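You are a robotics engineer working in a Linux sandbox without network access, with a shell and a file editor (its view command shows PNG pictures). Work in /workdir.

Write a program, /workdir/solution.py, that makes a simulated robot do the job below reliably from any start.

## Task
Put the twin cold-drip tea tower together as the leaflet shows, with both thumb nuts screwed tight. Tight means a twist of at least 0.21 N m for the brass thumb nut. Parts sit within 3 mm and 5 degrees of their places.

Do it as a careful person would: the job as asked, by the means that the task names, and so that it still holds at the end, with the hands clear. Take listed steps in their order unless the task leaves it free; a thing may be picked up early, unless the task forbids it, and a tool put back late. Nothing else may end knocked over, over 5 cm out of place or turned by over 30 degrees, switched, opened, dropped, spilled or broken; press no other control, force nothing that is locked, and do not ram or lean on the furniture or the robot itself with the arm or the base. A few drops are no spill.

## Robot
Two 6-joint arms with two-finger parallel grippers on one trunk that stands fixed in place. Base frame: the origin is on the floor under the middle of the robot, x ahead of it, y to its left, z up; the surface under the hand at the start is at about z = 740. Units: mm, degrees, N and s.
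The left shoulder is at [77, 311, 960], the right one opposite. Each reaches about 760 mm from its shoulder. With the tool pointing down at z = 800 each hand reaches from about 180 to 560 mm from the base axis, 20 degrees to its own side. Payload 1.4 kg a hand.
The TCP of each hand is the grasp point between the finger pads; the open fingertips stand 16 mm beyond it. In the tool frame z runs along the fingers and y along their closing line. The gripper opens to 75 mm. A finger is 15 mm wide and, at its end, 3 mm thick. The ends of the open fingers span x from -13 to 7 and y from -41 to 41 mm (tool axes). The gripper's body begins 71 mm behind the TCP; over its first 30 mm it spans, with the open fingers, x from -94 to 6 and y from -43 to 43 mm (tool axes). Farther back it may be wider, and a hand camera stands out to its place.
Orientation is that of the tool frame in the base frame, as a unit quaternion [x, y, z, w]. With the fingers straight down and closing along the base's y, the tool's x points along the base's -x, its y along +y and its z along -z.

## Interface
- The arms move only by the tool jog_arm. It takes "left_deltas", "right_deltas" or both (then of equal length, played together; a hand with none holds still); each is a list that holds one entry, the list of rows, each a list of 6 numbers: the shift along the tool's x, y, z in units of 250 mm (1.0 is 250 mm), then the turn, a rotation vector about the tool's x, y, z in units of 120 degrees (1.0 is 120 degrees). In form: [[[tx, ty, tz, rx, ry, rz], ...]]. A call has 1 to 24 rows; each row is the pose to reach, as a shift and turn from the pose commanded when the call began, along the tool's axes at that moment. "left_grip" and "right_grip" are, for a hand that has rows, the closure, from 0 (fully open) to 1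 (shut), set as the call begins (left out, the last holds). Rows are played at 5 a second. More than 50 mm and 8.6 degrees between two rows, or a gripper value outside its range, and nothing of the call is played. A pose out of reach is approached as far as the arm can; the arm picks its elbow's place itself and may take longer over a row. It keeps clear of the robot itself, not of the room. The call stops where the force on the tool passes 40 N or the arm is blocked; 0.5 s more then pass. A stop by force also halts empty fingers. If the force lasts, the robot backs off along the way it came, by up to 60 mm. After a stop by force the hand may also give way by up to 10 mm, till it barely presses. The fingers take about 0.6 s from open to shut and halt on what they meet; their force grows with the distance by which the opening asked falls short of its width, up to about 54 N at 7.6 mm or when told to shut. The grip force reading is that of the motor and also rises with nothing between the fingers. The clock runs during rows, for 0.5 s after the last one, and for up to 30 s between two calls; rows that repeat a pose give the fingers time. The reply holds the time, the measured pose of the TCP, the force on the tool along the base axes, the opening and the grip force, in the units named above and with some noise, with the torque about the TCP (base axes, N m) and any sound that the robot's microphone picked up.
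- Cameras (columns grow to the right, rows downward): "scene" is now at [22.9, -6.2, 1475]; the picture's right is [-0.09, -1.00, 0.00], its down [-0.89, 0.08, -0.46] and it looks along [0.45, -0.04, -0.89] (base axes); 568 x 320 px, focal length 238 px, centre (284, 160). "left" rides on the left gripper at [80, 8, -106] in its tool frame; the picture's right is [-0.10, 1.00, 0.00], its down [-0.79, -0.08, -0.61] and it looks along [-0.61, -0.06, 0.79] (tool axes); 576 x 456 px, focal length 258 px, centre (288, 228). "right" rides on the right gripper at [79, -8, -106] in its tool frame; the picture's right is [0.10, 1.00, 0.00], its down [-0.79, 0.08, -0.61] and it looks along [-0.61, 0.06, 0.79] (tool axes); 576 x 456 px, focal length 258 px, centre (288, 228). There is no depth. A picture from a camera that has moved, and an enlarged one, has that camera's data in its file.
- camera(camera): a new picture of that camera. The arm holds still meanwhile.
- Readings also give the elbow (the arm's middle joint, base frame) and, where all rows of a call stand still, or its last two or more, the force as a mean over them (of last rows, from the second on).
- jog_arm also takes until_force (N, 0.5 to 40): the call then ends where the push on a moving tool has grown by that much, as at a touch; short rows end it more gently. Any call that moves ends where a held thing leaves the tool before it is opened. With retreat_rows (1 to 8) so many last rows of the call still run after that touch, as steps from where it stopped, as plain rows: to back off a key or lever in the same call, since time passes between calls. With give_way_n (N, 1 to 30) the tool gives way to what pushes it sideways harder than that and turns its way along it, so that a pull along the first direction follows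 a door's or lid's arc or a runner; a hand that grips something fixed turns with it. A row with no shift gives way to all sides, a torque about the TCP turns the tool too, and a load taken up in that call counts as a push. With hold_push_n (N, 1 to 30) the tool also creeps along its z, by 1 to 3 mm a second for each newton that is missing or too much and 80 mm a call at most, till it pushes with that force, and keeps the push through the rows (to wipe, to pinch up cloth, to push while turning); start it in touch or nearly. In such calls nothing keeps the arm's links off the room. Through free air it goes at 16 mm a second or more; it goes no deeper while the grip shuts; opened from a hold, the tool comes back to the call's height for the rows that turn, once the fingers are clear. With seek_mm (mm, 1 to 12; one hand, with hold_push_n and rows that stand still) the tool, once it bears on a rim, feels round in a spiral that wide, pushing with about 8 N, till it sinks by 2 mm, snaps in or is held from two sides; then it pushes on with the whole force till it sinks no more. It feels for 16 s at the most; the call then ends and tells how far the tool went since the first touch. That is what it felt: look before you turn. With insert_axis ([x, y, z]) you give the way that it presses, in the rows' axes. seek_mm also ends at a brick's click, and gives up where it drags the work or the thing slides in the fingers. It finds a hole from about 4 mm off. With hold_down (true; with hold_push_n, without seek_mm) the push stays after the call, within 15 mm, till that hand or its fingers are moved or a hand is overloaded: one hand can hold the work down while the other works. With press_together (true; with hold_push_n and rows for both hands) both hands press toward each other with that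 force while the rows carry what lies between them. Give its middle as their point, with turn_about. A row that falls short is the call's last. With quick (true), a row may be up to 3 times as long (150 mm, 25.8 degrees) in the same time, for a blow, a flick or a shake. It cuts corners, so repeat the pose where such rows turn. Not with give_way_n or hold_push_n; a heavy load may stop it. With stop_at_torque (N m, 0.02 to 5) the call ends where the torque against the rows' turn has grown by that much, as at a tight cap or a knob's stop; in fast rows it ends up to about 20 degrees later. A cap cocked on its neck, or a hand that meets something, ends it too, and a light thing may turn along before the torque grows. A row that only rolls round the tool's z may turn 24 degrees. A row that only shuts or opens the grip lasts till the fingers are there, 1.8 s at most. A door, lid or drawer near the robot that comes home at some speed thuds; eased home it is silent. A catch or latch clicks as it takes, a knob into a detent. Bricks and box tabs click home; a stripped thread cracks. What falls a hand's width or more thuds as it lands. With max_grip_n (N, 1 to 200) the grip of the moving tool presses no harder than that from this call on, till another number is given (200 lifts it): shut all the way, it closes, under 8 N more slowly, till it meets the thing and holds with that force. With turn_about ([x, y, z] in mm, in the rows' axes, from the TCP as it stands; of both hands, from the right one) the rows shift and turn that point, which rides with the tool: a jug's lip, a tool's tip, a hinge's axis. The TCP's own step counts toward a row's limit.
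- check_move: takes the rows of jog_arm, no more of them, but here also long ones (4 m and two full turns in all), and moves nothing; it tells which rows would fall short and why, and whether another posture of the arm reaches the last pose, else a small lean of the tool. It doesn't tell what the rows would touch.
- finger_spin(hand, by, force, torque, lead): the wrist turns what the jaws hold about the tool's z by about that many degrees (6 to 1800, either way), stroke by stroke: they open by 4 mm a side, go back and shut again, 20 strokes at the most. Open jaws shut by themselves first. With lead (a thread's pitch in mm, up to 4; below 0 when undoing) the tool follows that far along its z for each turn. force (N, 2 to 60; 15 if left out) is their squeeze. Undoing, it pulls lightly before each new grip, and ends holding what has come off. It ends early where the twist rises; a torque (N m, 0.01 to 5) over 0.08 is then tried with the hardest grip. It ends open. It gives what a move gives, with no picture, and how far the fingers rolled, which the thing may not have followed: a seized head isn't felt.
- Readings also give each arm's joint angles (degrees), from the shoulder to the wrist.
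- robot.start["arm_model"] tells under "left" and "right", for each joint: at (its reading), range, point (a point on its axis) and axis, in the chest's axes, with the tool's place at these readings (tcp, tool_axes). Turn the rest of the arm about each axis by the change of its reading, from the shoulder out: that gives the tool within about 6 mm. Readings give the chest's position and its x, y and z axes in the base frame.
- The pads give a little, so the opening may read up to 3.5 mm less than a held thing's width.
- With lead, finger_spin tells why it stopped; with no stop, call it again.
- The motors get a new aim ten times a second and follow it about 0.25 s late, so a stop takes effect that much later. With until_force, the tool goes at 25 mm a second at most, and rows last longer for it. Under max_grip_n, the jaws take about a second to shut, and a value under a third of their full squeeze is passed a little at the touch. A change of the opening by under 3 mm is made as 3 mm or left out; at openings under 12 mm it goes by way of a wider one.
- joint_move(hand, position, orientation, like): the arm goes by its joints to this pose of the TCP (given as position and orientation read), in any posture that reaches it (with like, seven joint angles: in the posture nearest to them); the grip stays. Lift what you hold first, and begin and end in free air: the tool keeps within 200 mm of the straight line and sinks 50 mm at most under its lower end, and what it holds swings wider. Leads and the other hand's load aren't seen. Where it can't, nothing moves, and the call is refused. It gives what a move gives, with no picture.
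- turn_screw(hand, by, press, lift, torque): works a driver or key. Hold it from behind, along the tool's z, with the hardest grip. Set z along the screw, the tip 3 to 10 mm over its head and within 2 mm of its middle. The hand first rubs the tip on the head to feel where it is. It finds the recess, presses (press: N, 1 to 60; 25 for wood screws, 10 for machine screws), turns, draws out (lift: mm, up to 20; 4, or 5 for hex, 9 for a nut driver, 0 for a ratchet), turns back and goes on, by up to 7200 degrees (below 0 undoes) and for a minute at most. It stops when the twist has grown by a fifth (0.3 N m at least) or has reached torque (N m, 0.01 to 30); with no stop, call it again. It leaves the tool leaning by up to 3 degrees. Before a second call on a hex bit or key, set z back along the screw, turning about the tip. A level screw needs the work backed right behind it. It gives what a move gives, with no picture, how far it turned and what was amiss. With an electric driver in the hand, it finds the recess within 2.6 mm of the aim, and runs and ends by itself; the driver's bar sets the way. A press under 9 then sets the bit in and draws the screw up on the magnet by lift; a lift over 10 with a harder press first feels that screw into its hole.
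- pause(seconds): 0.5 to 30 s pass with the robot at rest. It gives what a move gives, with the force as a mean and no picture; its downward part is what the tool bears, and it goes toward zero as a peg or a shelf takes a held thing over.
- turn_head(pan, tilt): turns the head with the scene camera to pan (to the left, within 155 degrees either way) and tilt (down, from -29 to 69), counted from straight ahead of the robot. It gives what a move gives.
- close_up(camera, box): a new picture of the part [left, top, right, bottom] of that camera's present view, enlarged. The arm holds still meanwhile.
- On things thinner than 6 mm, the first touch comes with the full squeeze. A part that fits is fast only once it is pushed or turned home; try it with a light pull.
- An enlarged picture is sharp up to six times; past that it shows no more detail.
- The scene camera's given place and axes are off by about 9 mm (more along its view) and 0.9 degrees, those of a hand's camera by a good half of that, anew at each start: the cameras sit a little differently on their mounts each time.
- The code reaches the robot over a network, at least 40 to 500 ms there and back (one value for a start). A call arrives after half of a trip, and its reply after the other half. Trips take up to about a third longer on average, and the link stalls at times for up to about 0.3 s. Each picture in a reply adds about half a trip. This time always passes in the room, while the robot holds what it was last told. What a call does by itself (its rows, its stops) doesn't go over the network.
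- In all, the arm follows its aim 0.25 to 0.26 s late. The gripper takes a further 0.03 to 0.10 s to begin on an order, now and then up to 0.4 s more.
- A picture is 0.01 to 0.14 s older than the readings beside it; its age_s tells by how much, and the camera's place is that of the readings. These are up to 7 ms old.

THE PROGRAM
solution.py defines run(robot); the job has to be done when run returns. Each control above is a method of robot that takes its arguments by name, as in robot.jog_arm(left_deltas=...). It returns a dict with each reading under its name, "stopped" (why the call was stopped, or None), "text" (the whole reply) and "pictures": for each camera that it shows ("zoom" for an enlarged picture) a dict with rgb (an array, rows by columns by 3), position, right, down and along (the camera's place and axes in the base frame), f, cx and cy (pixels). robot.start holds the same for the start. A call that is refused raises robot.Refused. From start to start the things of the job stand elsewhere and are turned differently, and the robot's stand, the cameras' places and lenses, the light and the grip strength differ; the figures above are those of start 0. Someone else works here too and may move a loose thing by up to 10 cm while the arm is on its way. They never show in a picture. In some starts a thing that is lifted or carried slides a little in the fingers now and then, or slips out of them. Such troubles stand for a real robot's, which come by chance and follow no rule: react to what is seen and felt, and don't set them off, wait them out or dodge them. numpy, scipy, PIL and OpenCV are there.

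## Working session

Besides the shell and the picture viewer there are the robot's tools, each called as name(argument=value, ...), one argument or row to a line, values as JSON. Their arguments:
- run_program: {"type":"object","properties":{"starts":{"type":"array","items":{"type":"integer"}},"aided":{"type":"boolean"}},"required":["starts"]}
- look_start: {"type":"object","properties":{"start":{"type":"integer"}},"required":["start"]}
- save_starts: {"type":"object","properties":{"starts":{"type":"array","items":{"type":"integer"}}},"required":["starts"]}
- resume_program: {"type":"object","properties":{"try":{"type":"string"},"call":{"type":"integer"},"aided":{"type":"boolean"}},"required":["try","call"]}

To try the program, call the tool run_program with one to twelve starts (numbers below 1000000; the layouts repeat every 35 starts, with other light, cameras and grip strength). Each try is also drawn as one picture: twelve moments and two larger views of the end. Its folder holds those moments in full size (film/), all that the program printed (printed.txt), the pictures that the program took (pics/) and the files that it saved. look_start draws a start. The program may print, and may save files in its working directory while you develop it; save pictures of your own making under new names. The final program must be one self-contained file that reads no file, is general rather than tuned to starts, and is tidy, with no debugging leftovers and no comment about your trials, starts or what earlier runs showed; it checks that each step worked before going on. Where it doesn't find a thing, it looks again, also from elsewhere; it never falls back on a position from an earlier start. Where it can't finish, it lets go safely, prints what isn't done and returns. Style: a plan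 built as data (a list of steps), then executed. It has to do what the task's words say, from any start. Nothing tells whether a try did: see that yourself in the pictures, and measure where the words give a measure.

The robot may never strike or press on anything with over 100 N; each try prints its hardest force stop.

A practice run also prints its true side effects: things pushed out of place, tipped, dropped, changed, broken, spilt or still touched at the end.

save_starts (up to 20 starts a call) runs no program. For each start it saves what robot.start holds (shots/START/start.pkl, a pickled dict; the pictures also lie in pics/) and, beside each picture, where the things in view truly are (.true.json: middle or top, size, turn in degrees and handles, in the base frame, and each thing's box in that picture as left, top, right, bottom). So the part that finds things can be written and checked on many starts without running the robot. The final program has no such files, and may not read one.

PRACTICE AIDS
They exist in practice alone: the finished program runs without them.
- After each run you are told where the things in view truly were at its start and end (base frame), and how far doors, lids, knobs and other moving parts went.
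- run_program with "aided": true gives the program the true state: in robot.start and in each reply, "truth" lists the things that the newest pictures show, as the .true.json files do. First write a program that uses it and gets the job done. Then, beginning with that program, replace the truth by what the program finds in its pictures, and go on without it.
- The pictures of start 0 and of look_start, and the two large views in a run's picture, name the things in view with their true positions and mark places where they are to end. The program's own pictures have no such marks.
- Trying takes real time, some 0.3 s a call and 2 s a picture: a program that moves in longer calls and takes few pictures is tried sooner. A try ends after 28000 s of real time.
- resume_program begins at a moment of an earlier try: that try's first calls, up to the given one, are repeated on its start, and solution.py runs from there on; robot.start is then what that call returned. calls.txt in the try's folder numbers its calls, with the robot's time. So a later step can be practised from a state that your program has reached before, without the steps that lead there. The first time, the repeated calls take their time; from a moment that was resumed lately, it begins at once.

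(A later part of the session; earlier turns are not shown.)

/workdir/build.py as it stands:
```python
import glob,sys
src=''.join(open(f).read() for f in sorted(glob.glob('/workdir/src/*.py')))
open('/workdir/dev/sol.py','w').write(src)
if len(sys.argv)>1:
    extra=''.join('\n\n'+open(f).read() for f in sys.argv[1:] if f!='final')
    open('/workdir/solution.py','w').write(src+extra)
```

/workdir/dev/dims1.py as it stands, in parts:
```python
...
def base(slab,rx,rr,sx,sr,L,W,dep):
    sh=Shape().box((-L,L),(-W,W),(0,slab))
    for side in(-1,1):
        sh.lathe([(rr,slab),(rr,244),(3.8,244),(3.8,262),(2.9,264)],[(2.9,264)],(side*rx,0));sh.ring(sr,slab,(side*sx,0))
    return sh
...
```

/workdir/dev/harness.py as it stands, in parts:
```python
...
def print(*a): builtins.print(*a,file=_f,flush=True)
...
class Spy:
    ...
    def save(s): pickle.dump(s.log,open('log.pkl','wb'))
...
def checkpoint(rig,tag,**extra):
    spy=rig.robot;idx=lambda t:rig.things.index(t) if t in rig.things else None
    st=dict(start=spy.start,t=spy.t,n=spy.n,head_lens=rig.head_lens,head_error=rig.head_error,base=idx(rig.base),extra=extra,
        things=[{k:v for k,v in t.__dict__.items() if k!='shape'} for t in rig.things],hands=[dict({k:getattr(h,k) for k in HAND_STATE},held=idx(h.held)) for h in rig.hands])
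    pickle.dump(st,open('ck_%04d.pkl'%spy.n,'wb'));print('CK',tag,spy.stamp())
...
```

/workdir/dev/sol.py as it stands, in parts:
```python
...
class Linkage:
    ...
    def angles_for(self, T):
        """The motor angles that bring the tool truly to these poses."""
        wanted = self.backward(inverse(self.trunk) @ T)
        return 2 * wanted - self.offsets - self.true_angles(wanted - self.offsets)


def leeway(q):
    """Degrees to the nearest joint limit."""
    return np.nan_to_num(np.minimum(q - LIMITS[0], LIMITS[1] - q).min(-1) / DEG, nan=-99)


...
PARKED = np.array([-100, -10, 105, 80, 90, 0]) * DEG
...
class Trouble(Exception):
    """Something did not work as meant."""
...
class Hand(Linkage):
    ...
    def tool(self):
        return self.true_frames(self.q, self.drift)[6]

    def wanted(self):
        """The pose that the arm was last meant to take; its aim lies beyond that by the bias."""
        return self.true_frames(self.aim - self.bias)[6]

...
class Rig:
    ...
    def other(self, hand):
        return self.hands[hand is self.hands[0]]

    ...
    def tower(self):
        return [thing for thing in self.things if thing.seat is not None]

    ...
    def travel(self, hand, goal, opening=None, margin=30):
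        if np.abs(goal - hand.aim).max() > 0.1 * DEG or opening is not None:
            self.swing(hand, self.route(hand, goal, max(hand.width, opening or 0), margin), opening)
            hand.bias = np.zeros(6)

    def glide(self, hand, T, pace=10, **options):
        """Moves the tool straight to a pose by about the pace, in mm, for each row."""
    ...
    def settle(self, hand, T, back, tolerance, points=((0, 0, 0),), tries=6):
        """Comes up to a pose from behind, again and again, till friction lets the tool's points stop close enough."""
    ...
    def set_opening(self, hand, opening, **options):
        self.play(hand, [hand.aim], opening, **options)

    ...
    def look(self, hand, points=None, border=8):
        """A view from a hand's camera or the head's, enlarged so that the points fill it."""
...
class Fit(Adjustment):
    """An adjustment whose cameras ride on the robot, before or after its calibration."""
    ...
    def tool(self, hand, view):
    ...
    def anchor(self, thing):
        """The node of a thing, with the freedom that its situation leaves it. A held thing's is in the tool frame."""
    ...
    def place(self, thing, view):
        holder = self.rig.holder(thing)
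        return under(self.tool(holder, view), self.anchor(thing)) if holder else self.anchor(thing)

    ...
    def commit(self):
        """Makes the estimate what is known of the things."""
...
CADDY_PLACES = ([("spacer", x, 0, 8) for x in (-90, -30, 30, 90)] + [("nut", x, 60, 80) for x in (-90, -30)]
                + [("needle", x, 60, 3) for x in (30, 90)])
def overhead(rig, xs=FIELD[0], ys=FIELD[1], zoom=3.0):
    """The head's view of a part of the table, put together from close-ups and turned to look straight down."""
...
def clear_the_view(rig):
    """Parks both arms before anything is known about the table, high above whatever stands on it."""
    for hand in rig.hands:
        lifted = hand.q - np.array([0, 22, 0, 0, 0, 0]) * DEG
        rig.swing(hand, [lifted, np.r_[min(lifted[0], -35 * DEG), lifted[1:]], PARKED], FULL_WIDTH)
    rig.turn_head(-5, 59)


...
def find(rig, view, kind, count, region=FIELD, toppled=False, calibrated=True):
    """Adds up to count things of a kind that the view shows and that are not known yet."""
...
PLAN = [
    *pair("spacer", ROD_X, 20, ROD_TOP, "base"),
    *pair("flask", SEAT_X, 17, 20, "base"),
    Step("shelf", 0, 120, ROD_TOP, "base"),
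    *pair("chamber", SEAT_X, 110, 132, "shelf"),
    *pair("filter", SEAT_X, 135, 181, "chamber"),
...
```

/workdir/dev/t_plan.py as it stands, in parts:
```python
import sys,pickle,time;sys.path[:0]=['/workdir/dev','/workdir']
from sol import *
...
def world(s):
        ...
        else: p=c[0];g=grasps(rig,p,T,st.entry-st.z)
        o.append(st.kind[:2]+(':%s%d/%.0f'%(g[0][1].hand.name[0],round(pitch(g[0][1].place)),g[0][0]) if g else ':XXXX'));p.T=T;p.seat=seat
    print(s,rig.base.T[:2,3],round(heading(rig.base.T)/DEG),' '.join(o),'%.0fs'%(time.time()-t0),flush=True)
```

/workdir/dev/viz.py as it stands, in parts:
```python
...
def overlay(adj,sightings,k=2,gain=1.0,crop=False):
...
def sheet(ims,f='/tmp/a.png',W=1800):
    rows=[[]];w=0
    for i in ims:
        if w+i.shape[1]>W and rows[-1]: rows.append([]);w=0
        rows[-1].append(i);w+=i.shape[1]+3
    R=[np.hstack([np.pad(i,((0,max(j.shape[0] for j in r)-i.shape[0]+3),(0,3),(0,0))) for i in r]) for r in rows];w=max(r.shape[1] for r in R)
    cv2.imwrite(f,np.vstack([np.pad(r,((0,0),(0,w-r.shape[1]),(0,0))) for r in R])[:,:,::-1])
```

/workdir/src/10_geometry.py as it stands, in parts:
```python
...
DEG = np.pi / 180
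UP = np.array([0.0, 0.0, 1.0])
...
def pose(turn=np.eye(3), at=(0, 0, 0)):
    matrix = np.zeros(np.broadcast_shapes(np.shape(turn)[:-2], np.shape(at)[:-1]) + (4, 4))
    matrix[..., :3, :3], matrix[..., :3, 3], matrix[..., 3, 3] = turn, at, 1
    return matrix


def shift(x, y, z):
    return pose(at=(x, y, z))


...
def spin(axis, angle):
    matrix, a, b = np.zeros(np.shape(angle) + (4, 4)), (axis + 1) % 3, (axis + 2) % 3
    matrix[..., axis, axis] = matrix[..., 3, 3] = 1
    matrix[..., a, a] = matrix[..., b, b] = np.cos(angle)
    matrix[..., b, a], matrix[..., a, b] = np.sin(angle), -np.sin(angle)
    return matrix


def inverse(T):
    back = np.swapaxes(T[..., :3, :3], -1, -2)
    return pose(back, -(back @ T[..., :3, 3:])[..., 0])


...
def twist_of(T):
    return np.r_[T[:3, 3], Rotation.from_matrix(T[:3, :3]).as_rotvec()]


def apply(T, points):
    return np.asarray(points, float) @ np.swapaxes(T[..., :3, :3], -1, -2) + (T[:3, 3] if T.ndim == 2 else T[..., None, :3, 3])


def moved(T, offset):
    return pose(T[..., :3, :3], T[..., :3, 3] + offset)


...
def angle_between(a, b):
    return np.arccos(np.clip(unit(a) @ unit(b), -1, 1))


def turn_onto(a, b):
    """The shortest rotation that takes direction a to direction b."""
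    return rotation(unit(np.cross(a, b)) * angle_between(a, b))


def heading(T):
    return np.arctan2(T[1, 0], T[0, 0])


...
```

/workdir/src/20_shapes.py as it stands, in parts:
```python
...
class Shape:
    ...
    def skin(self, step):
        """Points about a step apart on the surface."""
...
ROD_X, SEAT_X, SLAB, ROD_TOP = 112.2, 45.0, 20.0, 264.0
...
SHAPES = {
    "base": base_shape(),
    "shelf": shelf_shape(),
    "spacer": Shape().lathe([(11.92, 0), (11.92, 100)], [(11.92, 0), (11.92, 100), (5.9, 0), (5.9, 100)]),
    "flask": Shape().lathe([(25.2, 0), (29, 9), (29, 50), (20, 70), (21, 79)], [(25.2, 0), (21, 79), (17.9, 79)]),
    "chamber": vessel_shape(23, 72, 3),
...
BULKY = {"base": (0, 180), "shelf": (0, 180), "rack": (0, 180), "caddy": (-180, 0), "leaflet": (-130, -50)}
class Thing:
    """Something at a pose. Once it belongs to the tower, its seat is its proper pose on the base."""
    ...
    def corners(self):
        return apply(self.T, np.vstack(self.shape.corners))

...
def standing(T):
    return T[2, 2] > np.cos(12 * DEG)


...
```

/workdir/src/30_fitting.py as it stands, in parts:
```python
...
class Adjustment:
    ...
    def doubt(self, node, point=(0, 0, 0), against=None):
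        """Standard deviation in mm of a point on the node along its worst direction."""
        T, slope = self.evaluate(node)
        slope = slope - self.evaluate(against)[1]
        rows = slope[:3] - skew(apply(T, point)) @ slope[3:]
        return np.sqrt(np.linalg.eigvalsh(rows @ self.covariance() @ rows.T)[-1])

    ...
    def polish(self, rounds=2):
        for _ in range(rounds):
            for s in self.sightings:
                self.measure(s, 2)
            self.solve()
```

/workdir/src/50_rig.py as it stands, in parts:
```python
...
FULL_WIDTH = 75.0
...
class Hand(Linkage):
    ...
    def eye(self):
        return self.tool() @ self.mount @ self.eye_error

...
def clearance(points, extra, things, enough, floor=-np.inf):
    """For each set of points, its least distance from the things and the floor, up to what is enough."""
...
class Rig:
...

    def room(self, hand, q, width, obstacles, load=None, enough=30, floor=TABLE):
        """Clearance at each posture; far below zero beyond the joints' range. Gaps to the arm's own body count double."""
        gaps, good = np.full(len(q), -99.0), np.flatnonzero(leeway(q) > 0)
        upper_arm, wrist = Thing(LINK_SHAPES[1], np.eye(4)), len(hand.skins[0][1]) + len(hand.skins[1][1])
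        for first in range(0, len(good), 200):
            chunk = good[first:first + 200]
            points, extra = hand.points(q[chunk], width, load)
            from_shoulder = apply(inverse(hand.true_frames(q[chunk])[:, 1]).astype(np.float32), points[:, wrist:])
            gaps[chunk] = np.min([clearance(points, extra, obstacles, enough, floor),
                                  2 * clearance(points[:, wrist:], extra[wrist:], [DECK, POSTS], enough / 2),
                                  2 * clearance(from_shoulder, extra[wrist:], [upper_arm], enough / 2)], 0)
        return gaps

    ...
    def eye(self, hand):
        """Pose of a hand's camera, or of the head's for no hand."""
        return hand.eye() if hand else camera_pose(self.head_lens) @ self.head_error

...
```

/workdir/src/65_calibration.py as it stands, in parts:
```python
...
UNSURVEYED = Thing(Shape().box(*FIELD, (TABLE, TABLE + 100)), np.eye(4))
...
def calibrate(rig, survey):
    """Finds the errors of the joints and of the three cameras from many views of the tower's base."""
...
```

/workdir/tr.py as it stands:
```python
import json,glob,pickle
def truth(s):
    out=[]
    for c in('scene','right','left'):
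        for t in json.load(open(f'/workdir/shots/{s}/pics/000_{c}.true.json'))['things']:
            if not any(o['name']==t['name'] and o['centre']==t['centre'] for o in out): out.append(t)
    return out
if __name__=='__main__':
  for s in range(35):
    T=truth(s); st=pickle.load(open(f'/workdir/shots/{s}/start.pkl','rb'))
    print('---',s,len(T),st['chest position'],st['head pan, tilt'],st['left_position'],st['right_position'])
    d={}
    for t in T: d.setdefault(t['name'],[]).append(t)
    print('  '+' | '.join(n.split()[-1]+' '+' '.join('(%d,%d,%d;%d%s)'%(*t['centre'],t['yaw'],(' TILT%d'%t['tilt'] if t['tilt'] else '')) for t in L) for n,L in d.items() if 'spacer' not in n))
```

```bash
cd /workdir && cat > src/70_grasps.py <<'E'


# ---------------------------------------------------------------------------- choosing grasps

class Manner(NamedTuple):
    """How a kind of part is handled."""
    holds: tuple      # (height of the grasp point on the part, width there), best first
    depth: float      # how far beyond the TCP the grasp point lies on the fingers
    lift: float       # how far the part is raised straight up from where it rests
    play: float       # how far off its lower end may be as it enters


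MANNERS = {
    "spacer": Manner(((86, 24), (72, 24)), 0, 50, 1.2),
    "flask": Manner(((72, 42), (42, 58)), 2, 40, 0.9),
    "shelf": Manner(((9, 56), (14, 56)), 6, 40, 0.7),
    "chamber": Manner(((60, 46), (46, 46)), 0, 45, 1.5),
    "filter": Manner(((61, 13),), 5, 40, 0.8),
    "nut": Manner(((13.5, 30),), 6, 40, 0.6),
    "tank": Manner(((76, 56), (58, 56)), 0, 45, 1.5),
    "lid": Manner(((18.5, 57),), 6, 40, 0.9),
    "needle": Manner(((90.5, 18),), 6, 95, 1.0),
}
SHELF_HOLDS = (-121, -60, -30, 0, 30, 50, 65, 80)
HOVER, STANDOFF = 5.0, 70.0


class Grasp(NamedTuple):
    hand: Hand
    width: float
    opening: float
    pick: np.ndarray      # the tool's pose on the part, in the part's frame
    back: np.ndarray      # the direction from which the hand comes
    place: np.ndarray     # the tool's pose in the frame of the part's seat


def holds_on(kind, height, pitch):
    """Tool poses on a part with the fingers closing across it, leaning by the pitch."""
    if kind == "shelf":
        sides = np.array([spin(2, a) @ shift(x, 0, 0) for x in SHELF_HOLDS for a in (0, np.pi)])
    else:
        sides = spin(2, np.arange(0, 360, 15) * DEG)
    return sides @ shift(0, 0, height) @ spin(1, np.pi - pitch) @ shift(0, 0, -MANNERS[kind].depth)


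def ease(rig, hand, tools, stops, obstacles):
    """How comfortably the hand works around each tool pose; not above zero where it cannot.

    A stop is an offset from the poses, the opening there, and the least room that it needs."""
    score, stances = np.full(len(tools), 12.0), [hand.angles_for(moved(tools, offset)) for offset, _, _ in stops]
    for q in stances:
        score = np.minimum(score, leeway(q) - 2)
    for q, (_, opening, least) in zip(stances, stops):
        alive = np.flatnonzero(score > 0)
        room = rig.room(hand, q[alive], opening, obstacles, enough=14) - least
        score[alive] = np.minimum(score[alive], room if least > 0 else np.where(room > 0, 12, room))
    return score


def ease_of_leaving(rig, hand, tools, opening, obstacles):
    """Ease of the free hand's way to or from the tool poses, along its fingers or from above, and that way."""
    ways = np.array([-tools[:, :3, 2], 0 * tools[:, :3, 2] + UP])
    scores = np.array([ease(rig, hand, tools, [(share * STANDOFF * way + 4 * UP, opening, 2) for share in (0.25, 0.6, 1)], obstacles)
                       for way in ways]) - [[0], [0.5]]
    return scores.max(0), ways[scores.argmax(0), np.arange(len(tools))]


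def ease_of_visit(rig, hand, tools, rise, width, opening, obstacles):
    """Ease of taking or leaving a part at the tool poses and of carrying it over the rise, and the free hand's way."""
    stops = [(0 * UP, opening, -1), (7 * UP, opening, 2)] + [(z * UP, width, 2) for z in np.linspace(rise, 0, int(rise / 35) + 1, False)]
    score, ways = ease(rig, hand, tools, stops, obstacles), np.zeros((len(tools), 3))
    alive = np.flatnonzero(score > 0)
    if len(alive):
        leaving, ways[alive] = ease_of_leaving(rig, hand, tools[alive], opening, obstacles)
        score[alive] = np.minimum(score[alive], leaving)
    return score, ways


def level_frame(part):
    """The part's pose, turned about its axis, if it is round and lies, so that its y is level."""
    if part.kind in BULKY or standing(part.T):
        return part.T
    return part.T @ spin(2, np.arctan2(part.T[2, 1], part.T[2, 0]))


def grasps(rig, part, target, depth):
    """The ways to take a part where it is and to lower it by the depth onto the target, best first."""
    manner, found, flat = MANNERS[part.kind], [], part.kind == "shelf"
    part.T, around = level_frame(part), [thing for thing in rig.things if thing is not part]
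    pitches = range(-40, 65, 4) if flat else range(-50, 100, 10) if standing(part.T) else range(-170, 190, 10)
    for hand, (rank, (height, width)), pitch in itertools.product(rig.hands, enumerate(manner.holds), pitches):
        holds, opening = holds_on(part.kind, height, pitch * DEG), min(FULL_WIDTH, width + 20)
        body, extra = apply(holds, hand.body.skin(15)), np.zeros(len(hand.body.skin(15)))
        holds = holds[clearance(body, extra, [Thing(part.shape, np.eye(4))], 30) > 6]
        takes = holds[np.abs((part.T @ holds)[:, 2, 1]) < 0.26]
        if not len(takes):
            continue
        picks, backs = ease_of_visit(rig, hand, part.T @ takes, manner.lift, width, opening, around)
        if picks.max() <= 0:
            continue
        places, _ = ease_of_visit(rig, hand, target @ holds, depth + HOVER + 13, width, min(opening, width + 12), around)
        starts, ends, worst = hand.angles_for(part.T @ takes), hand.angles_for(target @ holds), np.minimum.outer(picks, places)
        pairs = 2 * worst + 0.3 * np.add.outer(picks, places) - 2 * rank - 3 * (pitch < 0) - abs(pitch - 35) / 30
        pairs -= np.nan_to_num(np.abs(starts[:, None] - ends).max(2) + 1.5 * np.abs(ends[:, 4] - np.pi / 2))
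        if flat:
            pairs -= 0.12 * np.abs(holds[:, 0, 3])
            worst[np.linalg.norm(inverse(takes)[:, None, :3, 3] - inverse(holds)[:, :3, 3], axis=2) > 1] = 0
        if worst.max() > 0:
            i, j = np.unravel_index(np.where(worst > 0, pairs, -np.inf).argmax(), pairs.shape)
            found.append((pairs[i, j], Grasp(hand, width, opening, takes[i], backs[i], holds[j])))
    return sorted(found, key=lambda entry: -entry[0])
E
sed -i 's/enough=30, floor=TABLE):/enough=30):/; s/obstacles, enough, floor),/obstacles, enough, TABLE),/' src/50_rig.py
python3 build.py; sed -i "s/':%s%d\/%.0f'%(g\[0\]\[1\].hand.name\[0\],round(pitch(g\[0\]\[1\].place)),g\[0\]\[0\])/':%s%d%s\/%.0f'%(g[0][1].hand.name[0],round(pitch(g[0][1].place)),'@%d'%round(abs(g[0][1].place[0,3]),-1) if st.kind=='shelf' else '',g[0][0])/" dev/t_plan.py
export OPENBLAS_NUM_THREADS=1; (python3 dev/t_plan.py $(seq 0 2 34) > /tmp/pa.txt &  python3 dev/t_plan.py $(seq 1 2 34) > /tmp/pb.txt; wait) ; sort -n /tmp/pa.txt /tmp/pb.txt
```

```text
0 [440.  -2.] -40 sp:l60/12 sp:r70/11 fl:r40/28 fl:r60/29 sh:l48@80/18 ch:r70/25 ch:r60/29 fi:r70/23 fi:l70/23 sp:l40/13 sp:l60/11 sh:l32@0/29 nu:l70/22 nu:l80/21 ta:r40/30 ta:r40/30 li:l50/15 li:r50/16 ne:l80/26 ne:l70/22 19s
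1 [470.  56.] -106 sp:l60/12 sp:l60/12 fl:r40/31 fl:r60/28 sh:r56@130/-5 ch:r40/30 ch:r60/27 fi:l70/23 fi:l70/23 sp:l40/13 sp:l50/13 sh:r56@60/21 nu:l80/22 nu:l70/22 ta:XXXX ta:r40/30 li:XXXX li:r50/16 ne:l80/26 ne:l80/26 16s
2 [368. -29.] 55 sp:l60/12 sp:l60/13 fl:r0/29 fl:r40/29 sh:XXXX ch:r10/30 ch:r40/29 fi:r-10/11 fi:r70/23 sp:l40/13 sp:l40/13 sh:r48@0/29 nu:l70/21 nu:l70/22 ta:r40/30 ta:r40/30 li:XXXX li:r50/16 ne:l80/25 ne:l80/25 18s
3 [247. -32.] -78 sp:l60/11 sp:l60/10 fl:r0/29 fl:r-20/12 sh:XXXX ch:r40/30 ch:r10/29 fi:r-10/11 fi:r60/20 sp:l40/13 sp:l40/13 sh:l24@0/29 nu:l70/21 nu:l70/21 ta:r30/30 ta:r40/30 li:XXXX li:r50/16 ne:l80/25 ne:r80/24 20s
4 [460.  27.] 75 sp:l60/12 sp:l60/13 fl:l40/30 fl:l50/22 sh:XXXX ch:l60/27 ch:r40/30 fi:l70/23 fi:l60/21 sp:l50/13 sp:l40/13 sh:r44@130/12 nu:l70/22 nu:l80/22 ta:r40/30 ta:l40/30 li:r50/16 li:r50/15 ne:l80/25 ne:l80/26 16s
5 [390.  27.] -88 sp:l60/13 sp:l60/12 fl:r40/30 fl:l40/30 sh:l48@80/19 ch:r40/30 ch:r50/29 fi:r70/23 fi:l70/24 sp:l40/13 sp:l50/12 sh:l36@0/28 nu:l70/22 nu:l80/22 ta:r40/30 ta:r40/30 li:r50/16 li:r50/16 ne:l80/25 ne:l80/25 18s
6 [441. -34.] -132 sp:l60/12 sp:l60/12 fl:r40/29 fl:l40/29 sh:XXXX ch:r40/30 ch:r10/27 fi:l70/24 fi:l70/24 sp:l50/13 sp:l50/13 sh:r52@60/21 nu:l80/22 nu:l80/22 ta:r40/30 ta:r40/30 li:r50/15 li:r50/16 ne:l80/26 ne:l80/26 18s
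7 [409. 149.] -178 sp:l60/12 sp:l60/11 fl:r40/29 fl:r70/28 sh:l44@80/13 ch:r50/30 ch:r60/28 fi:r70/24 fi:l70/22 sp:l40/13 sp:l40/13 sh:l32@0/30 nu:l70/22 nu:l70/21 ta:l30/30 ta:r50/29 li:XXXX li:r50/15 ne:l80/25 ne:l80/25 18s
8 [400. -40.] -90 sp:l60/12 sp:l60/12 fl:r40/30 fl:r0/29 sh:r48@80/19 ch:r50/30 ch:r10/29 fi:r70/23 fi:r70/23 sp:l40/13 sp:l60/11 sh:l36@0/26 nu:l70/22 nu:l70/22 ta:l40/30 ta:r40/30 li:r50/16 li:r50/16 ne:l80/26 ne:l80/25 33s
9 [481.  57.] 73 sp:l60/12 sp:l60/13 fl:l60/29 fl:r40/30 sh:r56@130/9 ch:r60/25 ch:r40/30 fi:l70/24 fi:r70/24 sp:l50/12 sp:l40/13 sh:r52@130/13 nu:l80/21 nu:l70/22 ta:r40/30 ta:r60/20 li:r50/15 li:XXXX ne:l80/26 ne:l80/26 30s
10 [351. -92.] -103 sp:l60/13 sp:l60/12 fl:r40/30 fl:r0/29 sh:l48@80/18 ch:r40/30 ch:r10/30 fi:r60/20 fi:r70/22 sp:l40/13 sp:r50/12 sh:l40@0/28 nu:l70/22 nu:l80/22 ta:r30/30 ta:r30/30 li:r50/15 li:r50/16 ne:l80/26 ne:l80/25 36s
11 [472. -17.] 93 sp:l60/12 sp:l60/13 fl:r60/27 fl:r40/30 sh:XXXX ch:r50/29 ch:r40/30 fi:r70/23 fi:l70/24 sp:l60/11 sp:l40/13 sh:l48@0/25 nu:l80/22 nu:l70/22 ta:XXXX ta:r60/29 li:r50/16 li:r50/16 ne:l80/26 ne:l80/26 28s
12 [ 375. -119.] -87 sp:l60/13 sp:l70/12 fl:r0/29 fl:r0/29 sh:r48@80/19 ch:r50/30 ch:r10/29 fi:l70/21 fi:l70/23 sp:l40/13 sp:r40/13 sh:l40@0/29 nu:l80/22 nu:l70/22 ta:r30/30 ta:r30/30 li:r50/15 li:r50/16 ne:l80/25 ne:l80/25 37s
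13 [321. -54.] -39 sp:l60/11 sp:l60/11 fl:r0/29 fl:r0/29 sh:XXXX ch:r50/29 ch:r50/30 fi:r-20/9 fi:r70/23 sp:l40/13 sp:r40/13 sh:l32@0/29 nu:l70/21 nu:l70/21 ta:r40/30 ta:r30/30 li:r50/15 li:r50/16 ne:l80/25 ne:l80/23 34s
14 [ 350. -140.] -90 sp:l60/12 sp:l70/11 fl:r40/30 fl:r0/29 sh:r48@80/19 ch:r40/30 ch:r10/29 fi:r-30/7 fi:r0/6 sp:l40/13 sp:r40/13 sh:l40@0/29 nu:l80/22 nu:l70/22 ta:r30/30 ta:r30/30 li:r40/14 li:r50/16 ne:l80/26 ne:l80/25 38s
15 [450. -90.] -90 sp:l60/12 sp:r60/11 fl:r40/30 fl:r60/28 sh:r48@80/19 ch:r50/30 ch:r50/29 fi:r60/21 fi:l70/23 sp:l40/13 sp:r40/13 sh:r52@0/20 nu:l80/22 nu:l80/22 ta:l70/28 ta:r30/30 li:r50/15 li:r50/16 ne:l80/26 ne:r80/25 36s
16 [355. -81.] -84 sp:l60/12 sp:l60/12 fl:r0/30 fl:r60/27 sh:XXXX ch:r40/30 ch:r10/29 fi:r70/23 fi:r-20/9 sp:l40/13 sp:r40/13 sh:l36@0/29 nu:l80/22 nu:l70/22 ta:r40/30 ta:r30/30 li:r50/15 li:r50/16 ne:l80/25 ne:l80/24 33s
17 [458.   9.] -87 sp:l60/12 sp:l60/12 fl:r40/30 fl:r40/20 sh:l48@80/18 ch:r50/30 ch:r50/28 fi:l70/23 fi:r70/23 sp:l40/13 sp:l60/11 sh:l40@0/18 nu:l70/22 nu:l80/22 ta:l40/30 ta:r40/30 li:l50/16 li:r50/16 ne:l80/25 ne:l80/25 33s
18 [421.   3.] -159 sp:l60/12 sp:l60/12 fl:r50/29 fl:r0/29 sh:r48@80/19 ch:r50/28 ch:r10/26 fi:r70/23 fi:l60/21 sp:l50/13 sp:l40/13 sh:r36@0/30 nu:l80/22 nu:l80/22 ta:r40/30 ta:r40/30 li:l50/15 li:r50/16 ne:l80/26 ne:l80/25 33s
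19 [440. -42.] -25 sp:l60/12 sp:r60/11 fl:r0/29 fl:r40/29 sh:XXXX ch:r50/28 ch:l50/30 fi:r70/23 fi:l70/23 sp:l40/13 sp:r50/12 sh:l32@0/29 nu:l80/22 nu:l80/21 ta:r40/30 ta:r40/30 li:r50/16 li:r50/16 ne:l80/25 ne:r80/25 32s
20 [490. -31.] -17 sp:l60/12 sp:r70/11 fl:r60/29 fl:r50/30 sh:r48@60/-0 ch:r50/28 ch:r50/30 fi:r70/23 fi:r70/24 sp:l40/13 sp:r60/11 sh:l40@0/28 nu:l80/22 nu:l80/22 ta:r40/30 ta:r50/29 li:r50/16 li:r50/16 ne:l80/26 ne:l80/24 29s
21 [343. -34.] -89 sp:l60/12 sp:l60/11 fl:r0/29 fl:r0/29 sh:l48@80/19 ch:r40/30 ch:r10/29 fi:r70/22 fi:r0/-0 sp:l40/13 sp:r40/12 sh:l52@0/16 nu:l80/22 nu:l70/22 ta:l30/30 ta:r40/30 li:l50/16 li:r50/16 ne:r80/25 ne:r80/25 36s
22 [328.  47.] 91 sp:l60/12 sp:l60/12 fl:r0/29 fl:r40/30 sh:l44@80/13 ch:l40/30 ch:r40/30 fi:r50/6 fi:l60/20 sp:l40/13 sp:l40/13 sh:l32@0/26 nu:l80/21 nu:l70/21 ta:r40/30 ta:r40/30 li:l50/15 li:r50/16 ne:l80/25 ne:l80/25 34s
23 [445.  65.] -162 sp:l60/12 sp:l60/12 fl:l40/30 fl:l60/28 sh:XXXX ch:r40/30 ch:r20/24 fi:r70/23 fi:r70/22 sp:l50/13 sp:l40/13 sh:l36@0/28 nu:l80/22 nu:l70/22 ta:r50/30 ta:r40/30 li:r50/15 li:r50/16 ne:l80/26 ne:l80/25 30s
24 [427. -39.] -80 sp:l60/12 sp:l60/12 fl:r40/30 fl:r10/20 sh:l48@80/13 ch:l60/27 ch:r50/29 fi:r70/23 fi:l70/24 sp:l40/13 sp:l60/11 sh:l36@0/29 nu:l80/22 nu:l70/22 ta:r40/30 ta:r40/30 li:r50/16 li:r50/16 ne:l80/25 ne:l80/24 33s
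25 [425. -28.] -162 sp:l60/12 sp:l60/13 fl:r50/30 fl:r0/29 sh:r48@80/17 ch:r40/30 ch:r10/27 fi:l70/23 fi:l70/23 sp:l50/13 sp:l40/13 sh:r52@30/19 nu:l80/22 nu:l80/22 ta:r40/30 ta:r40/30 li:r50/15 li:r50/16 ne:l80/26 ne:l80/26 33s
26 [462. -19.] -80 sp:l60/12 sp:l60/12 fl:l60/27 fl:r10/19 sh:XXXX ch:l60/27 ch:r50/29 fi:r70/24 fi:r70/23 sp:l40/13 sp:l60/11 sh:l40@0/28 nu:l80/22 nu:l70/22 ta:r40/30 ta:r40/30 li:r50/16 li:r50/16 ne:l80/26 ne:l80/25 30s
27 [342. 147.] 10 sp:l60/11 sp:l60/12 fl:r70/26 fl:r40/30 sh:l36@60/10 ch:r60/28 ch:r50/30 fi:r70/23 fi:l70/23 sp:l40/13 sp:l40/13 sh:l32@0/29 nu:l70/20 nu:l70/22 ta:r40/30 ta:r50/27 li:l50/15 li:r50/15 ne:l80/25 ne:l80/24 36s
28 [483.  33.] 71 sp:l60/12 sp:l60/13 fl:l40/30 fl:r40/30 sh:r56@130/9 ch:r60/26 ch:r40/30 fi:l70/24 fi:r70/23 sp:l50/13 sp:l40/13 sh:r52@30/25 nu:l70/21 nu:l70/22 ta:l60/29 ta:l70/29 li:r50/16 li:r50/10 ne:l80/25 ne:l80/25 34s
29 [341. -84.] -1 sp:l60/12 sp:l60/13 fl:r0/29 fl:r40/30 sh:XXXX ch:r10/30 ch:r40/30 fi:r60/20 fi:r70/23 sp:l40/13 sp:r40/13 sh:r28@0/29 nu:l70/22 nu:l80/22 ta:r30/30 ta:r30/30 li:r50/15 li:r50/16 ne:l80/26 ne:l80/25 36s
30 [400. -40.] -90 sp:l60/12 sp:l60/12 fl:r40/30 fl:l40/30 sh:l48@80/12 ch:r40/30 ch:r10/29 fi:r60/21 fi:l70/23 sp:l40/13 sp:r50/11 sh:r40@0/29 nu:l70/22 nu:l70/22 ta:l30/26 ta:r40/30 li:r50/16 li:r50/16 ne:l80/26 ne:r80/25 38s
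31 [491.  78.] -89 sp:l60/12 sp:l60/12 fl:r40/30 fl:l40/30 sh:r56@130/8 ch:r50/30 ch:l50/30 fi:l70/23 fi:l70/24 sp:l40/14 sp:l50/13 sh:r56@60/21 nu:l80/22 nu:l80/22 ta:r60/30 ta:r50/29 li:l50/16 li:r50/15 ne:l80/26 ne:l80/26 33s
32 [465. -83.] -88 sp:l60/12 sp:l70/11 fl:r40/30 fl:r60/29 sh:r48@60/3 ch:r50/30 ch:r50/29 fi:r40/1 fi:l70/24 sp:l40/13 sp:r40/12 sh:r52@0/6 nu:l80/22 nu:l80/22 ta:l50/30 ta:r40/30 li:r50/16 li:r50/16 ne:l80/26 ne:r80/25 36s
33 [361. -14.] -173 sp:l60/13 sp:l60/11 fl:r40/30 fl:r0/29 sh:r48@80/19 ch:r40/31 ch:r10/30 fi:r70/23 fi:l60/19 sp:l50/13 sp:l40/13 sh:l40@30/25 nu:l80/22 nu:l80/22 ta:r40/30 ta:r30/30 li:r50/15 li:r50/16 ne:l80/26 ne:l80/25 38s
34 [346.  34.] 177 sp:l60/12 sp:l60/11 fl:r40/30 fl:r0/29 sh:l48@80/10 ch:r40/30 ch:r50/28 fi:r60/20 fi:r70/23 sp:l40/13 sp:l40/13 sh:l28@0/28 nu:l70/22 nu:l70/21 ta:l30/30 ta:r40/30 li:r50/15 li:r50/16 ne:l80/25 ne:l80/25 35s
```

```bash
cd /workdir && cat > /tmp/p2.py <<'E'
import sys;sys.path[:0]=['/workdir/dev']
from t_plan import *
for s in range(int(sys.argv[1]),35,2):
    rig=world(s);B=rig.base.T
    tw=[rig.base]+[Thing(SHAPES[st.kind],B@shift(st.x,0,st.z),st.kind) for st in PLAN[:4]]
    around=[t for t in rig.things if t.kind not in('spacer','flask','shelf','base')]+tw;T=B@shift(0,0,120);o=[]
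    for h in rig.hands:
        best={}
        for p in range(-40,62,3):
            H=holds_on('shelf',9,p*DEG);ok=clearance(apply(H,h.body.skin(15)),np.zeros(len(h.body.skin(15))),[Thing(SHAPES['shelf'],np.eye(4))],30)>5
            sc=ease_of_visit(rig,h,T@H,144+15,56,68,around)[0]*ok
            for k,x in enumerate(np.repeat(SHELF_HOLDS,2)):
                if sc[k]>best.get(x,(1,))[0]: best[x]=(sc[k],p)
        o.append(h.name[0]+' W['+' '.join('%d:%d/%.0f'%(x,b[1],b[0]) for x,b in sorted(best.items()))+']')
        P=[(x,sd,a,r) for x in(0,-30,30,-60,60) for sd in(0,180) for a in range(-60,61,10) for r in(90,-90)]
        H=np.array([shift(x,0,6)@spin(2,sd*DEG)@shift(0,-12,0)@spin(2,(90+a)*DEG)@spin(1,np.pi/2)@spin(2,r*DEG) for x,sd,a,r in P])
        sc=ease_of_visit(rig,h,T@H,144+15,12,30,around)[0];k=(sc-.02*np.abs([p[0] for p in P])-.02*np.abs([p[2] for p in P])).argmax()
        o.append('T[%d,%d/%.0f]'%(P[k][0],P[k][2],sc[k]) if sc[k]>0 else 'T-')
    print(s,B[:2,3].round(),round(heading(B)/DEG),' '.join(o),flush=True)
E
export OPENBLAS_NUM_THREADS=1; (python3 /tmp/p2.py 0 > /tmp/pa.txt &  python3 /tmp/p2.py 1 > /tmp/pb.txt; wait) ; sort -n /tmp/pa.txt /tmp/pb.txt
```

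```text
0 [440.  -2.] -40 l W[-121:59/12 65:41/8 80:47/12] T[30,-40/11] r W[] T[60,20/3]
1 [470.  56.] -106 l W[] T[60,20/5] r W[-121:59/12] T[0,10/12]
2 [368. -29.] 55 l W[-121:-34/3] T- r W[-121:56/10 50:29/5 65:41/8 80:47/12] T-
3 [247. -32.] -78 l W[-121:50/1 30:14/1 50:29/5 65:41/8 80:47/12] T[60,50/2] r W[-121:53/3 30:14/1 50:29/5 65:41/8 80:47/12] T-
4 [460.  27.] 75 l W[] T- r W[-121:59/12 65:47/4] T[60,10/10]
5 [390.  27.] -88 l W[-121:59/12 50:29/5 65:41/8 80:47/12] T- r W[-121:59/12 65:41/8 80:47/12] T-
6 [441. -34.] -132 l W[] T[0,-60/0] r W[-121:59/12 65:41/8 80:47/12] T[-30,30/10]
7 [409. 149.] -178 l W[30:14/1 50:29/5 65:41/8 80:47/12] T- r W[] T[0,0/4]
8 [400. -40.] -90 l W[-121:59/12 65:41/8 80:47/12] T- r W[-121:59/11 50:29/5 65:41/8 80:47/12] T-
9 [481.  57.] 73 l W[] T[-60,20/5] r W[-121:59/12] T[0,10/12]
10 [351. -92.] -103 l W[-121:59/12 65:44/5 80:47/12] T- r W[-121:59/12 30:14/1 50:29/5 65:41/8 80:47/12] T-
11 [472. -17.] 93 l W[-121:59/12] T[-60,0/11] r W[] T[60,-10/11]
12 [ 375. -119.] -87 l W[-121:59/12 65:47/4] T- r W[-60:-19/4 -30:-13/3 50:29/5 65:41/8 80:47/12] T-
13 [321. -54.] -39 l W[50:29/5 65:41/8 80:47/12] T- r W[-121:-34/3 -60:-25/3 65:47/3 80:47/6] T-
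14 [ 350. -140.] -90 l W[-121:59/12 65:47/2] T- r W[-60:-22/2 -30:-10/4 30:14/1 50:29/5 65:41/8 80:47/12] T-
15 [450. -90.] -90 l W[-121:59/12] T[0,-10/12] r W[-60:-22/1 65:41/8 80:47/12] T[-30,-20/4]
16 [355. -81.] -84 l W[-121:59/12 65:41/8 80:47/12] T- r W[-30:-10/1 50:29/5 65:41/8 80:47/12] T-
17 [458.   9.] -87 l W[-121:59/12 65:44/5 80:47/9] T- r W[-121:59/10] T[-60,-20/2]
18 [421.   3.] -159 l W[65:41/7 80:47/12] T- r W[65:41/8 80:47/12] T[-60,-20/4]
19 [440. -42.] -25 l W[-121:56/7 65:44/5 80:47/12] T[0,-50/4] r W[65:41/8 80:47/12] T[60,10/8]
20 [490. -31.] -17 l W[-121:59/12] T[30,20/6] r W[-121:59/12 65:47/4] T[60,0/11]
21 [343. -34.] -89 l W[-121:59/12 50:29/5 65:41/8 80:47/12] T- r W[-121:59/12 50:29/5 65:41/8 80:47/12] T-
22 [328.  47.] 91 l W[-121:59/12 30:14/1 50:29/5 65:41/8 80:47/12] T- r W[-121:59/12 50:29/5 65:41/8 80:47/12] T-
23 [445.  65.] -162 l W[65:41/8 80:47/12] T[0,-10/2] r W[65:47/4] T[0,-20/10]
24 [427. -39.] -80 l W[-121:59/12 65:44/5 80:47/12] T[60,-10/7] r W[65:41/8 80:47/12] T-
25 [425. -28.] -162 l W[65:47/4] T[30,-20/4] r W[50:29/5 65:41/8 80:47/12] T[-60,-30/9]
26 [462. -19.] -80 l W[-121:59/12 65:47/4] T[0,0/11] r W[] T[-60,-10/9]
27 [342. 147.] 10 l W[30:14/1 50:29/5 65:41/8 80:47/12] T- r W[] T-
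28 [483.  33.] 71 l W[] T[-60,20/8] r W[-121:59/12] T[0,10/12]
29 [341. -84.] -1 l W[65:41/8 80:47/12] T[-60,-20/1] r W[30:14/1 50:29/5 65:41/8 80:47/12] T-
30 [400. -40.] -90 l W[-121:59/12 65:41/8 80:47/12] T- r W[-121:59/11 50:29/5 65:41/8 80:47/12] T-
31 [491.  78.] -89 l W[65:47/4 80:47/2] T[60,10/10] r W[-121:59/12] T[0,10/12]
32 [465. -83.] -88 l W[-121:59/12] T[30,0/9] r W[65:41/6 80:47/12] T[-60,-20/7]
33 [361. -14.] -173 l W[50:29/4 65:41/8 80:47/12] T[-30,-10/2] r W[50:29/5 65:41/8 80:47/12] T[-60,-10/4]
34 [346.  34.] 177 l W[50:29/5 65:41/8 80:47/12] T- r W[50:29/3 65:41/8 80:47/12] T-
```

```bash
cd /workdir
cat > src/80_skills.py <<'E'


# ---------------------------------------------------------------------------- taking and seating parts

def watch(fit, hand, things, points):
    """Takes a picture of the points and fits to it those of the things that it shows."""
    view = fit.rig.look(hand, points, 12)
    return view, {thing: fit.spot(view, thing, least=0.4) for thing in things}


def confirm(rig, hand, part):
    """Measures a resting part from close by."""
    fit = Fit(rig, 3)
    seen = [watch(fit, eye, [part], part.corners())[1][part] for eye in (hand, None)]
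    TRACE(fit, "confirm")
    if not seen[0].used:
        raise Trouble(f"the {part.kind} is not where it was")
    fit.polish(1)
    fit.commit()


def squared(grip, kind):
    """A grip as the flat fingers leave it: the part's axis lies midway between them."""
    axis = grip[:3, 2] * (1, 0, 1)
    turn = turn_onto(grip[:3, 1], np.array([0, np.sign(grip[1, 1]), 0])) if kind == "shelf" else turn_onto(grip[:3, 2], axis)
    grip = pose(turn) @ grip
    return moved(grip, (0, -grip[1, 3], 0))


def take(rig, part, grasp):
    hand = grasp.hand
    rig.travel(rig.other(hand), PARKED)
    rig.travel(hand, hand.angles_for(moved(part.T @ grasp.pick, STANDOFF * grasp.back + 4 * UP)), grasp.opening)
    confirm(rig, hand, part)
    T = part.T @ grasp.pick
    rig.glide(hand, moved(T, 35 * grasp.back + 3 * UP), 15)
    rig.settle(hand, moved(T, 22 * grasp.back + 2 * UP), grasp.back, 1.3)
    rig.glide(hand, T, 5)
    NOTE("at grasp", twist_of(inverse(T) @ hand.tool()))
    rig.set_opening(hand, 0)
    NOTE("shut", twist_of(inverse(T) @ hand.tool()), hand.width)
    if not grasp.width - 5 < hand.width < grasp.width + 3:
        rig.set_opening(hand, grasp.opening)
        rig.glide(hand, moved(T, STANDOFF * grasp.back + 4 * UP))
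        raise Trouble(f"the fingers missed the {part.kind}")
    part.T = part.T @ grasp.pick @ inverse(grasp.place)
    hand.held, hand.grip, part.seat = part, squared(inverse(hand.tool()) @ part.T, part.kind), None
    hand.bias = hand.aim - hand.q
    rig.glide(hand, moved(hand.wanted(), MANNERS[part.kind].lift * UP), 8)


def host_of(rig, step):
    seat = np.array([step.x, 0, step.z])
    return min((t for t in rig.tower() if t.kind == step.host), key=lambda t: np.linalg.norm(t.seat[:3, 3] - seat))


def seat_of(rig, step):
    """Where the step's part is to sit, given where the part that it enters has come to be."""
    host = host_of(rig, step)
    mouth = np.array([step.x, 0, step.entry])
    off = apply(host.T @ inverse(host.seat), mouth) - apply(rig.base.T, mouth)
    return moved(rig.base.T @ shift(step.x, 0, step.z), off * (1, 1, 0))


def key_points(kind):
    """The points of a part that have to be in line as it enters."""
    if kind == "shelf":
        return np.array([(-ROD_X, 0, 0), (ROD_X, 0, 0), (0, 60, 0)])
    return np.array([(0, 0, 0), (0, 0, 50)])


def sight(rig, hand, step):
    """Measures the held part against the tower. Gives its seat in the arm's own reckoning."""
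    part, host = hand.held, host_of(rig, step)
    points = np.vstack([part.corners(), moved(part.T, -(HOVER + 25) * UP)[:3, 3]])
    for reach in (2, 6):
        fit = Fit(rig, reach)
        looks = [watch(fit, eye, dict.fromkeys([rig.base, host, part]), points) for eye in (hand, None)]
        fit.polish(1)
        TRACE(fit, "sight")
        if any(seen[part].used for _, seen in looks) and any(seen[host].used for _, seen in looks):
            view = looks[0][0]
            NOTE("doubt", [fit.doubt(fit.place(part, view), p, fit.anchor(host)) for p in key_points(part.kind)],
                 "grip change", twist_of(fit.pose(fit.anchor(part)) @ inverse(hand.grip)), "base", twist_of(inverse(rig.base.T) @ fit.pose(fit.anchor(rig.base))))
            fit.commit()
            return hand.tool() @ inverse(fit.pose(fit.tool(hand, view))) @ seat_of(rig, step)
    raise Trouble(f"the {part.kind} cannot be made out over the tower")


def line_up(rig, hand, step):
    """Brings the held part to hover right over its seat, and gives that seat."""
    points, play = key_points(step.kind), MANNERS[step.kind].play
    seat = sight(rig, hand, step)
    for _ in range(3):
        hover = moved(seat, (step.entry - step.z + HOVER) * UP)
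        rig.settle(hand, hover @ inverse(hand.grip), UP, 0.8 * play, apply(hand.grip, points))
        seat = sight(rig, hand, step)
        misses = apply(hand.held.T, points) - apply(seat, points)
        NOTE("misses", misses - (step.entry - step.z + HOVER) * UP)
        if np.linalg.norm(misses[:2, :2], axis=1).max() < 1.3 * play:
            break
    return seat


def height_over(hand, seat):
    """How far the held part's highest entering point is above its seat."""
    points = key_points(hand.held.kind)[:2]
    return (apply(hand.held.T, points) - apply(seat, points))[:, 2].max()


def wiggle(rig, hand, T, radius):
    """Circles about a pose, wider and then narrower again."""
    rows = np.arange(1, 23)
    reach = radius * np.sin(np.minimum(rows / 21, 1) * np.pi) ** 0.7
    offsets = np.c_[np.cos(rows * 0.9), np.sin(rows * 0.9), 0 * rows] * np.nan_to_num(reach)[:, None]
    rig.play(hand, hand.angles_for(moved(T, offsets)) + hand.bias)


def lower(rig, hand, seat, start, end, pace):
    """Lowers the held part from one height over its seat toward another, wiggling it where it hangs. True if it follows."""
    T = moved(seat, end * UP) @ inverse(hand.grip)
    rig.glide(hand, T, pace)
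    for radius in (2.5, 4, 6, None):
        NOTE("lower", end, height_over(hand, seat), twist_of(inverse(seat) @ hand.held.T), rig.robot.log[-1][2][hand.name + "_contact_force"])
        if height_over(hand, seat) < start:
            return True
        if radius:
            wiggle(rig, hand, T, radius)
    return False


def insert(rig, hand, step):
    """Lines the held part up, enters it and carries it down to its seat."""
    depth = step.entry - step.z
    for _ in range(4):
        seat = line_up(rig, hand, step)
        if lower(rig, hand, seat, max(depth - 4, 1.5), max(depth - 10, -5), 2.5):
            break
        rig.glide(hand, moved(seat, (depth + HOVER + 5) * UP) @ inverse(hand.grip), 5)
    else:
        raise Trouble(f"the {step.kind} does not enter")
    if depth > 5:
        for end in np.linspace(depth - 10, -4, int(depth / 50) + 2)[1:]:
            if not lower(rig, hand, seat, end + 8 if end > 0 else 2, end, 6):
                raise Trouble(f"the {step.kind} sticks on its way down")
    return seat


def let_go(rig, hand):
    """Opens the fingers on a part that rests, and draws the hand back the way that has most room."""
    part = hand.held
    opening = min(FULL_WIDTH, hand.width + 14)
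    hand.bias = np.zeros(6)
    rig.play(hand, [hand.q, hand.q])
    rig.set_opening(hand, opening)
    hand.held = None
    _, ways = ease_of_leaving(rig, hand, hand.tool()[None], opening, [t for t in rig.things if t is not part])
    rig.glide(hand, moved(hand.tool(), STANDOFF * ways[0] + 4 * UP), 9)


def seated(rig, hand, part):
    """Whether the cameras show a part in its seat."""
    fit = Fit(rig, 4)
    looks = [watch(fit, eye, [rig.base, part], part.corners())[1][part] for eye in (hand, None)]
    fit.polish(1)
    TRACE(fit, "seated")
    fit.commit()
    off = inverse(rig.base.T @ part.seat) @ part.T
    NOTE("seated", twist_of(off))
    return any(s.used for s in looks) and np.linalg.norm(off[:3, 3]) < 2.7 and angle_between(off[:3, 2], UP) < 3 * DEG


def fit_part(rig, step):
    options = []
    for part in [t for t in rig.things if t.kind == step.kind and t.seat is None]:
        options += [(score, part, grasp) for score, grasp in grasps(rig, part, seat_of(rig, step), step.entry - step.z)[:1]]
    if not options:
        raise Trouble(f"no {step.kind} can be taken")
    score, part, grasp = max(options, key=lambda option: option[0])
    hand = grasp.hand
    NOTE("grasp", hand.name, score, part.T[:3, 3], twist_of(grasp.place))
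    take(rig, part, grasp)
    rig.travel(hand, hand.angles_for(moved(seat_of(rig, step), (step.entry - step.z + HOVER + 10) * UP) @ inverse(hand.grip)))
    insert(rig, hand, step)
    let_go(rig, hand)
    part.seat = shift(step.x, 0, step.z)
    part.T = seat_of(rig, step)
    if not seated(rig, hand, part):
        NOTE("NOT SEATED")
E
cat >> src/65_calibration.py <<'E'
E
cat >> dev/harness.py <<'E'
NT=[0];SPY=[None]
def fmt(a):
    if isinstance(a,np.ndarray) and a.shape==(6,): a=a/[1,1,1,DEG,DEG,DEG]
    if isinstance(a,(list,tuple,np.ndarray)) and len(a) and not isinstance(a[0],str): return str(np.round(np.array(a,float),2).tolist()).replace(', ',' ')
    return '%.2f'%a if isinstance(a,float) else str(a)
def NOTE(*a): print('  #%d'%SPY[0].n,*map(fmt,a))
def TRACE(fit,name):
    views=list(dict.fromkeys(s.view for s in fit.tried))
    NOTE(name,' | '.join(' '.join('%s:%.2f/%d'%(s.kind[:2],s.quality,s.count) for s in fit.tried if s.view is v) for v in views))
    os.makedirs('v',exist_ok=True);viz.sheet([viz.overlay(fit,[s for s in fit.tried if s.view is v],1) for v in views],'v/%04d_%s.jpg'%(SPY[0].n,name),1800)
_spot=Fit.spot
def spot(self,view,thing,**k):
    s=_spot(self,view,thing,**k);s.kind=thing.kind;self.__dict__.setdefault('tried',[]).append(s);return s
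Fit.spot=spot
_begin=begin
def begin(robot):
    r=_begin(robot);SPY[0]=r[0].robot;return r
E
cat > dev/x4.py <<'E'
def survey0(rig):
    clear_the_view(rig);v=overhead(rig)
    for k in('leaflet','base'): a=find(rig,v,k,1,calibrated=False)
    rig.base=a[0];rig.base.seat=np.eye(4);rig.fences=[UNSURVEYED]
    fit=calibrate(rig,v);print([round(float(s.quality),2) for s in fit.sightings])
    rig.things=[rig.base];v=overhead(rig);rig.fences=[]
    for k,n in(('leaflet',1),('caddy',1),('rack',1),('shelf',2),('tank',2),('chamber',2),('lid',2),('filter',2),('flask',2)):
        a=find(rig,v,k,n,toppled=k in('tank','chamber'))
        if k=='caddy' and a: rig.things+=[Thing(SHAPES[k],a[0].T@shift(*p),k) for k,*p in CADDY_PLACES]
    print(len(rig.things));checkpoint(rig,'surveyed',step=0)
def run(robot):
    rig,extra=begin(robot);spy=rig.robot
    try:
        if extra is None: survey0(rig)
        for k in range((extra or {}).get('step',0),LAST):
            print('STEP',k,PLAN[k]);fit_part(rig,PLAN[k]);checkpoint(rig,'done %d'%k,step=k+1)
    except Exception: print(traceback.format_exc())
    finally: spy.save()
LAST=5
E
python3 build.py dev/harness.py dev/x4.py
```

```text
(no output)
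```

run_program(
  starts=[17],
)

```text
start 17: the program ran to its end; ended at 408 s after 212 calls; force stops 0; side effects: none; picture: runs/015_start17/film.png
truly, at the start (base frame, mm): slate tower base middle [458.0, 9.0, 872.0], turned -87.0 degrees; walnut shelf middle [279.0, 335.0, 758.0], turned -81.0 degrees; walnut shelf middle [368.0, 349.0, 758.0], turned -81.0 degrees; bamboo spacer middle [462.0, 391.0, 798.0], turned -89.0 degrees; bamboo spacer middle [464.0, 271.0, 798.0], turned -89.0 degrees; glass flask middle [311.0, -123.0, 779.0], turned -149.0 degrees; amber leaf chamber middle [684.0, -355.0, 776.0], turned 83.0 degrees; steel filter middle [435.0, -189.0, 774.0], turned -118.0 degrees; blue water tank middle [284.0, -16.0, 786.0], turned 26.0 degrees; walnut lid middle [337.0, -256.0, 749.0], turned -81.0 degrees; bamboo spacer middle [463.0, 331.0, 798.0], turned -89.0 degrees; bamboo spacer middle [465.0, 211.0, 798.0], turned -89.0 degrees; glass flask middle [594.0, -12.0, 779.0], turned -35.0 degrees; amber leaf chamber middle [257.0, -434.0, 776.0], turned -13.0 degrees; steel filter middle [302.0, -513.0, 774.0], turned 22.0 degrees; blue water tank middle [634.0, -264.0, 786.0], turned 72.0 degrees
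truly, at the end (base frame, mm): slate tower base middle [458.0, 9.0, 872.0], turned -87.0 degrees; walnut shelf middle [279.0, 335.0, 758.0], turned -81.0 degrees; walnut shelf middle [458.0, 8.0, 868.0], turned -87.0 degrees; bamboo spacer middle [462.0, 391.0, 798.0], turned -89.0 degrees; bamboo spacer middle [452.0, 121.0, 812.0], turned -116.0 degrees; glass flask middle [462.0, -36.0, 796.0], turned -146.0 degrees; amber leaf chamber middle [684.0, -355.0, 776.0], turned 83.0 degrees; steel filter middle [435.0, -189.0, 774.0], turned -118.0 degrees; blue water tank middle [284.0, -16.0, 786.0], turned 26.0 degrees; walnut lid middle [337.0, -256.0, 749.0], turned -81.0 degrees; bamboo spacer middle [463.0, 331.0, 798.0], turned -89.0 degrees; bamboo spacer middle [464.0, -103.0, 812.0], turned -147.0 degrees; glass flask middle [455.0, 53.0, 796.0], turned -22.0 degrees; amber leaf chamber middle [257.0, -434.0, 776.0], turned -13.0 degrees; steel filter middle [302.0, -513.0, 774.0], turned 22.0 degrees; blue water tank middle [634.0, -264.0, 786.0], turned 72.0 degrees
```

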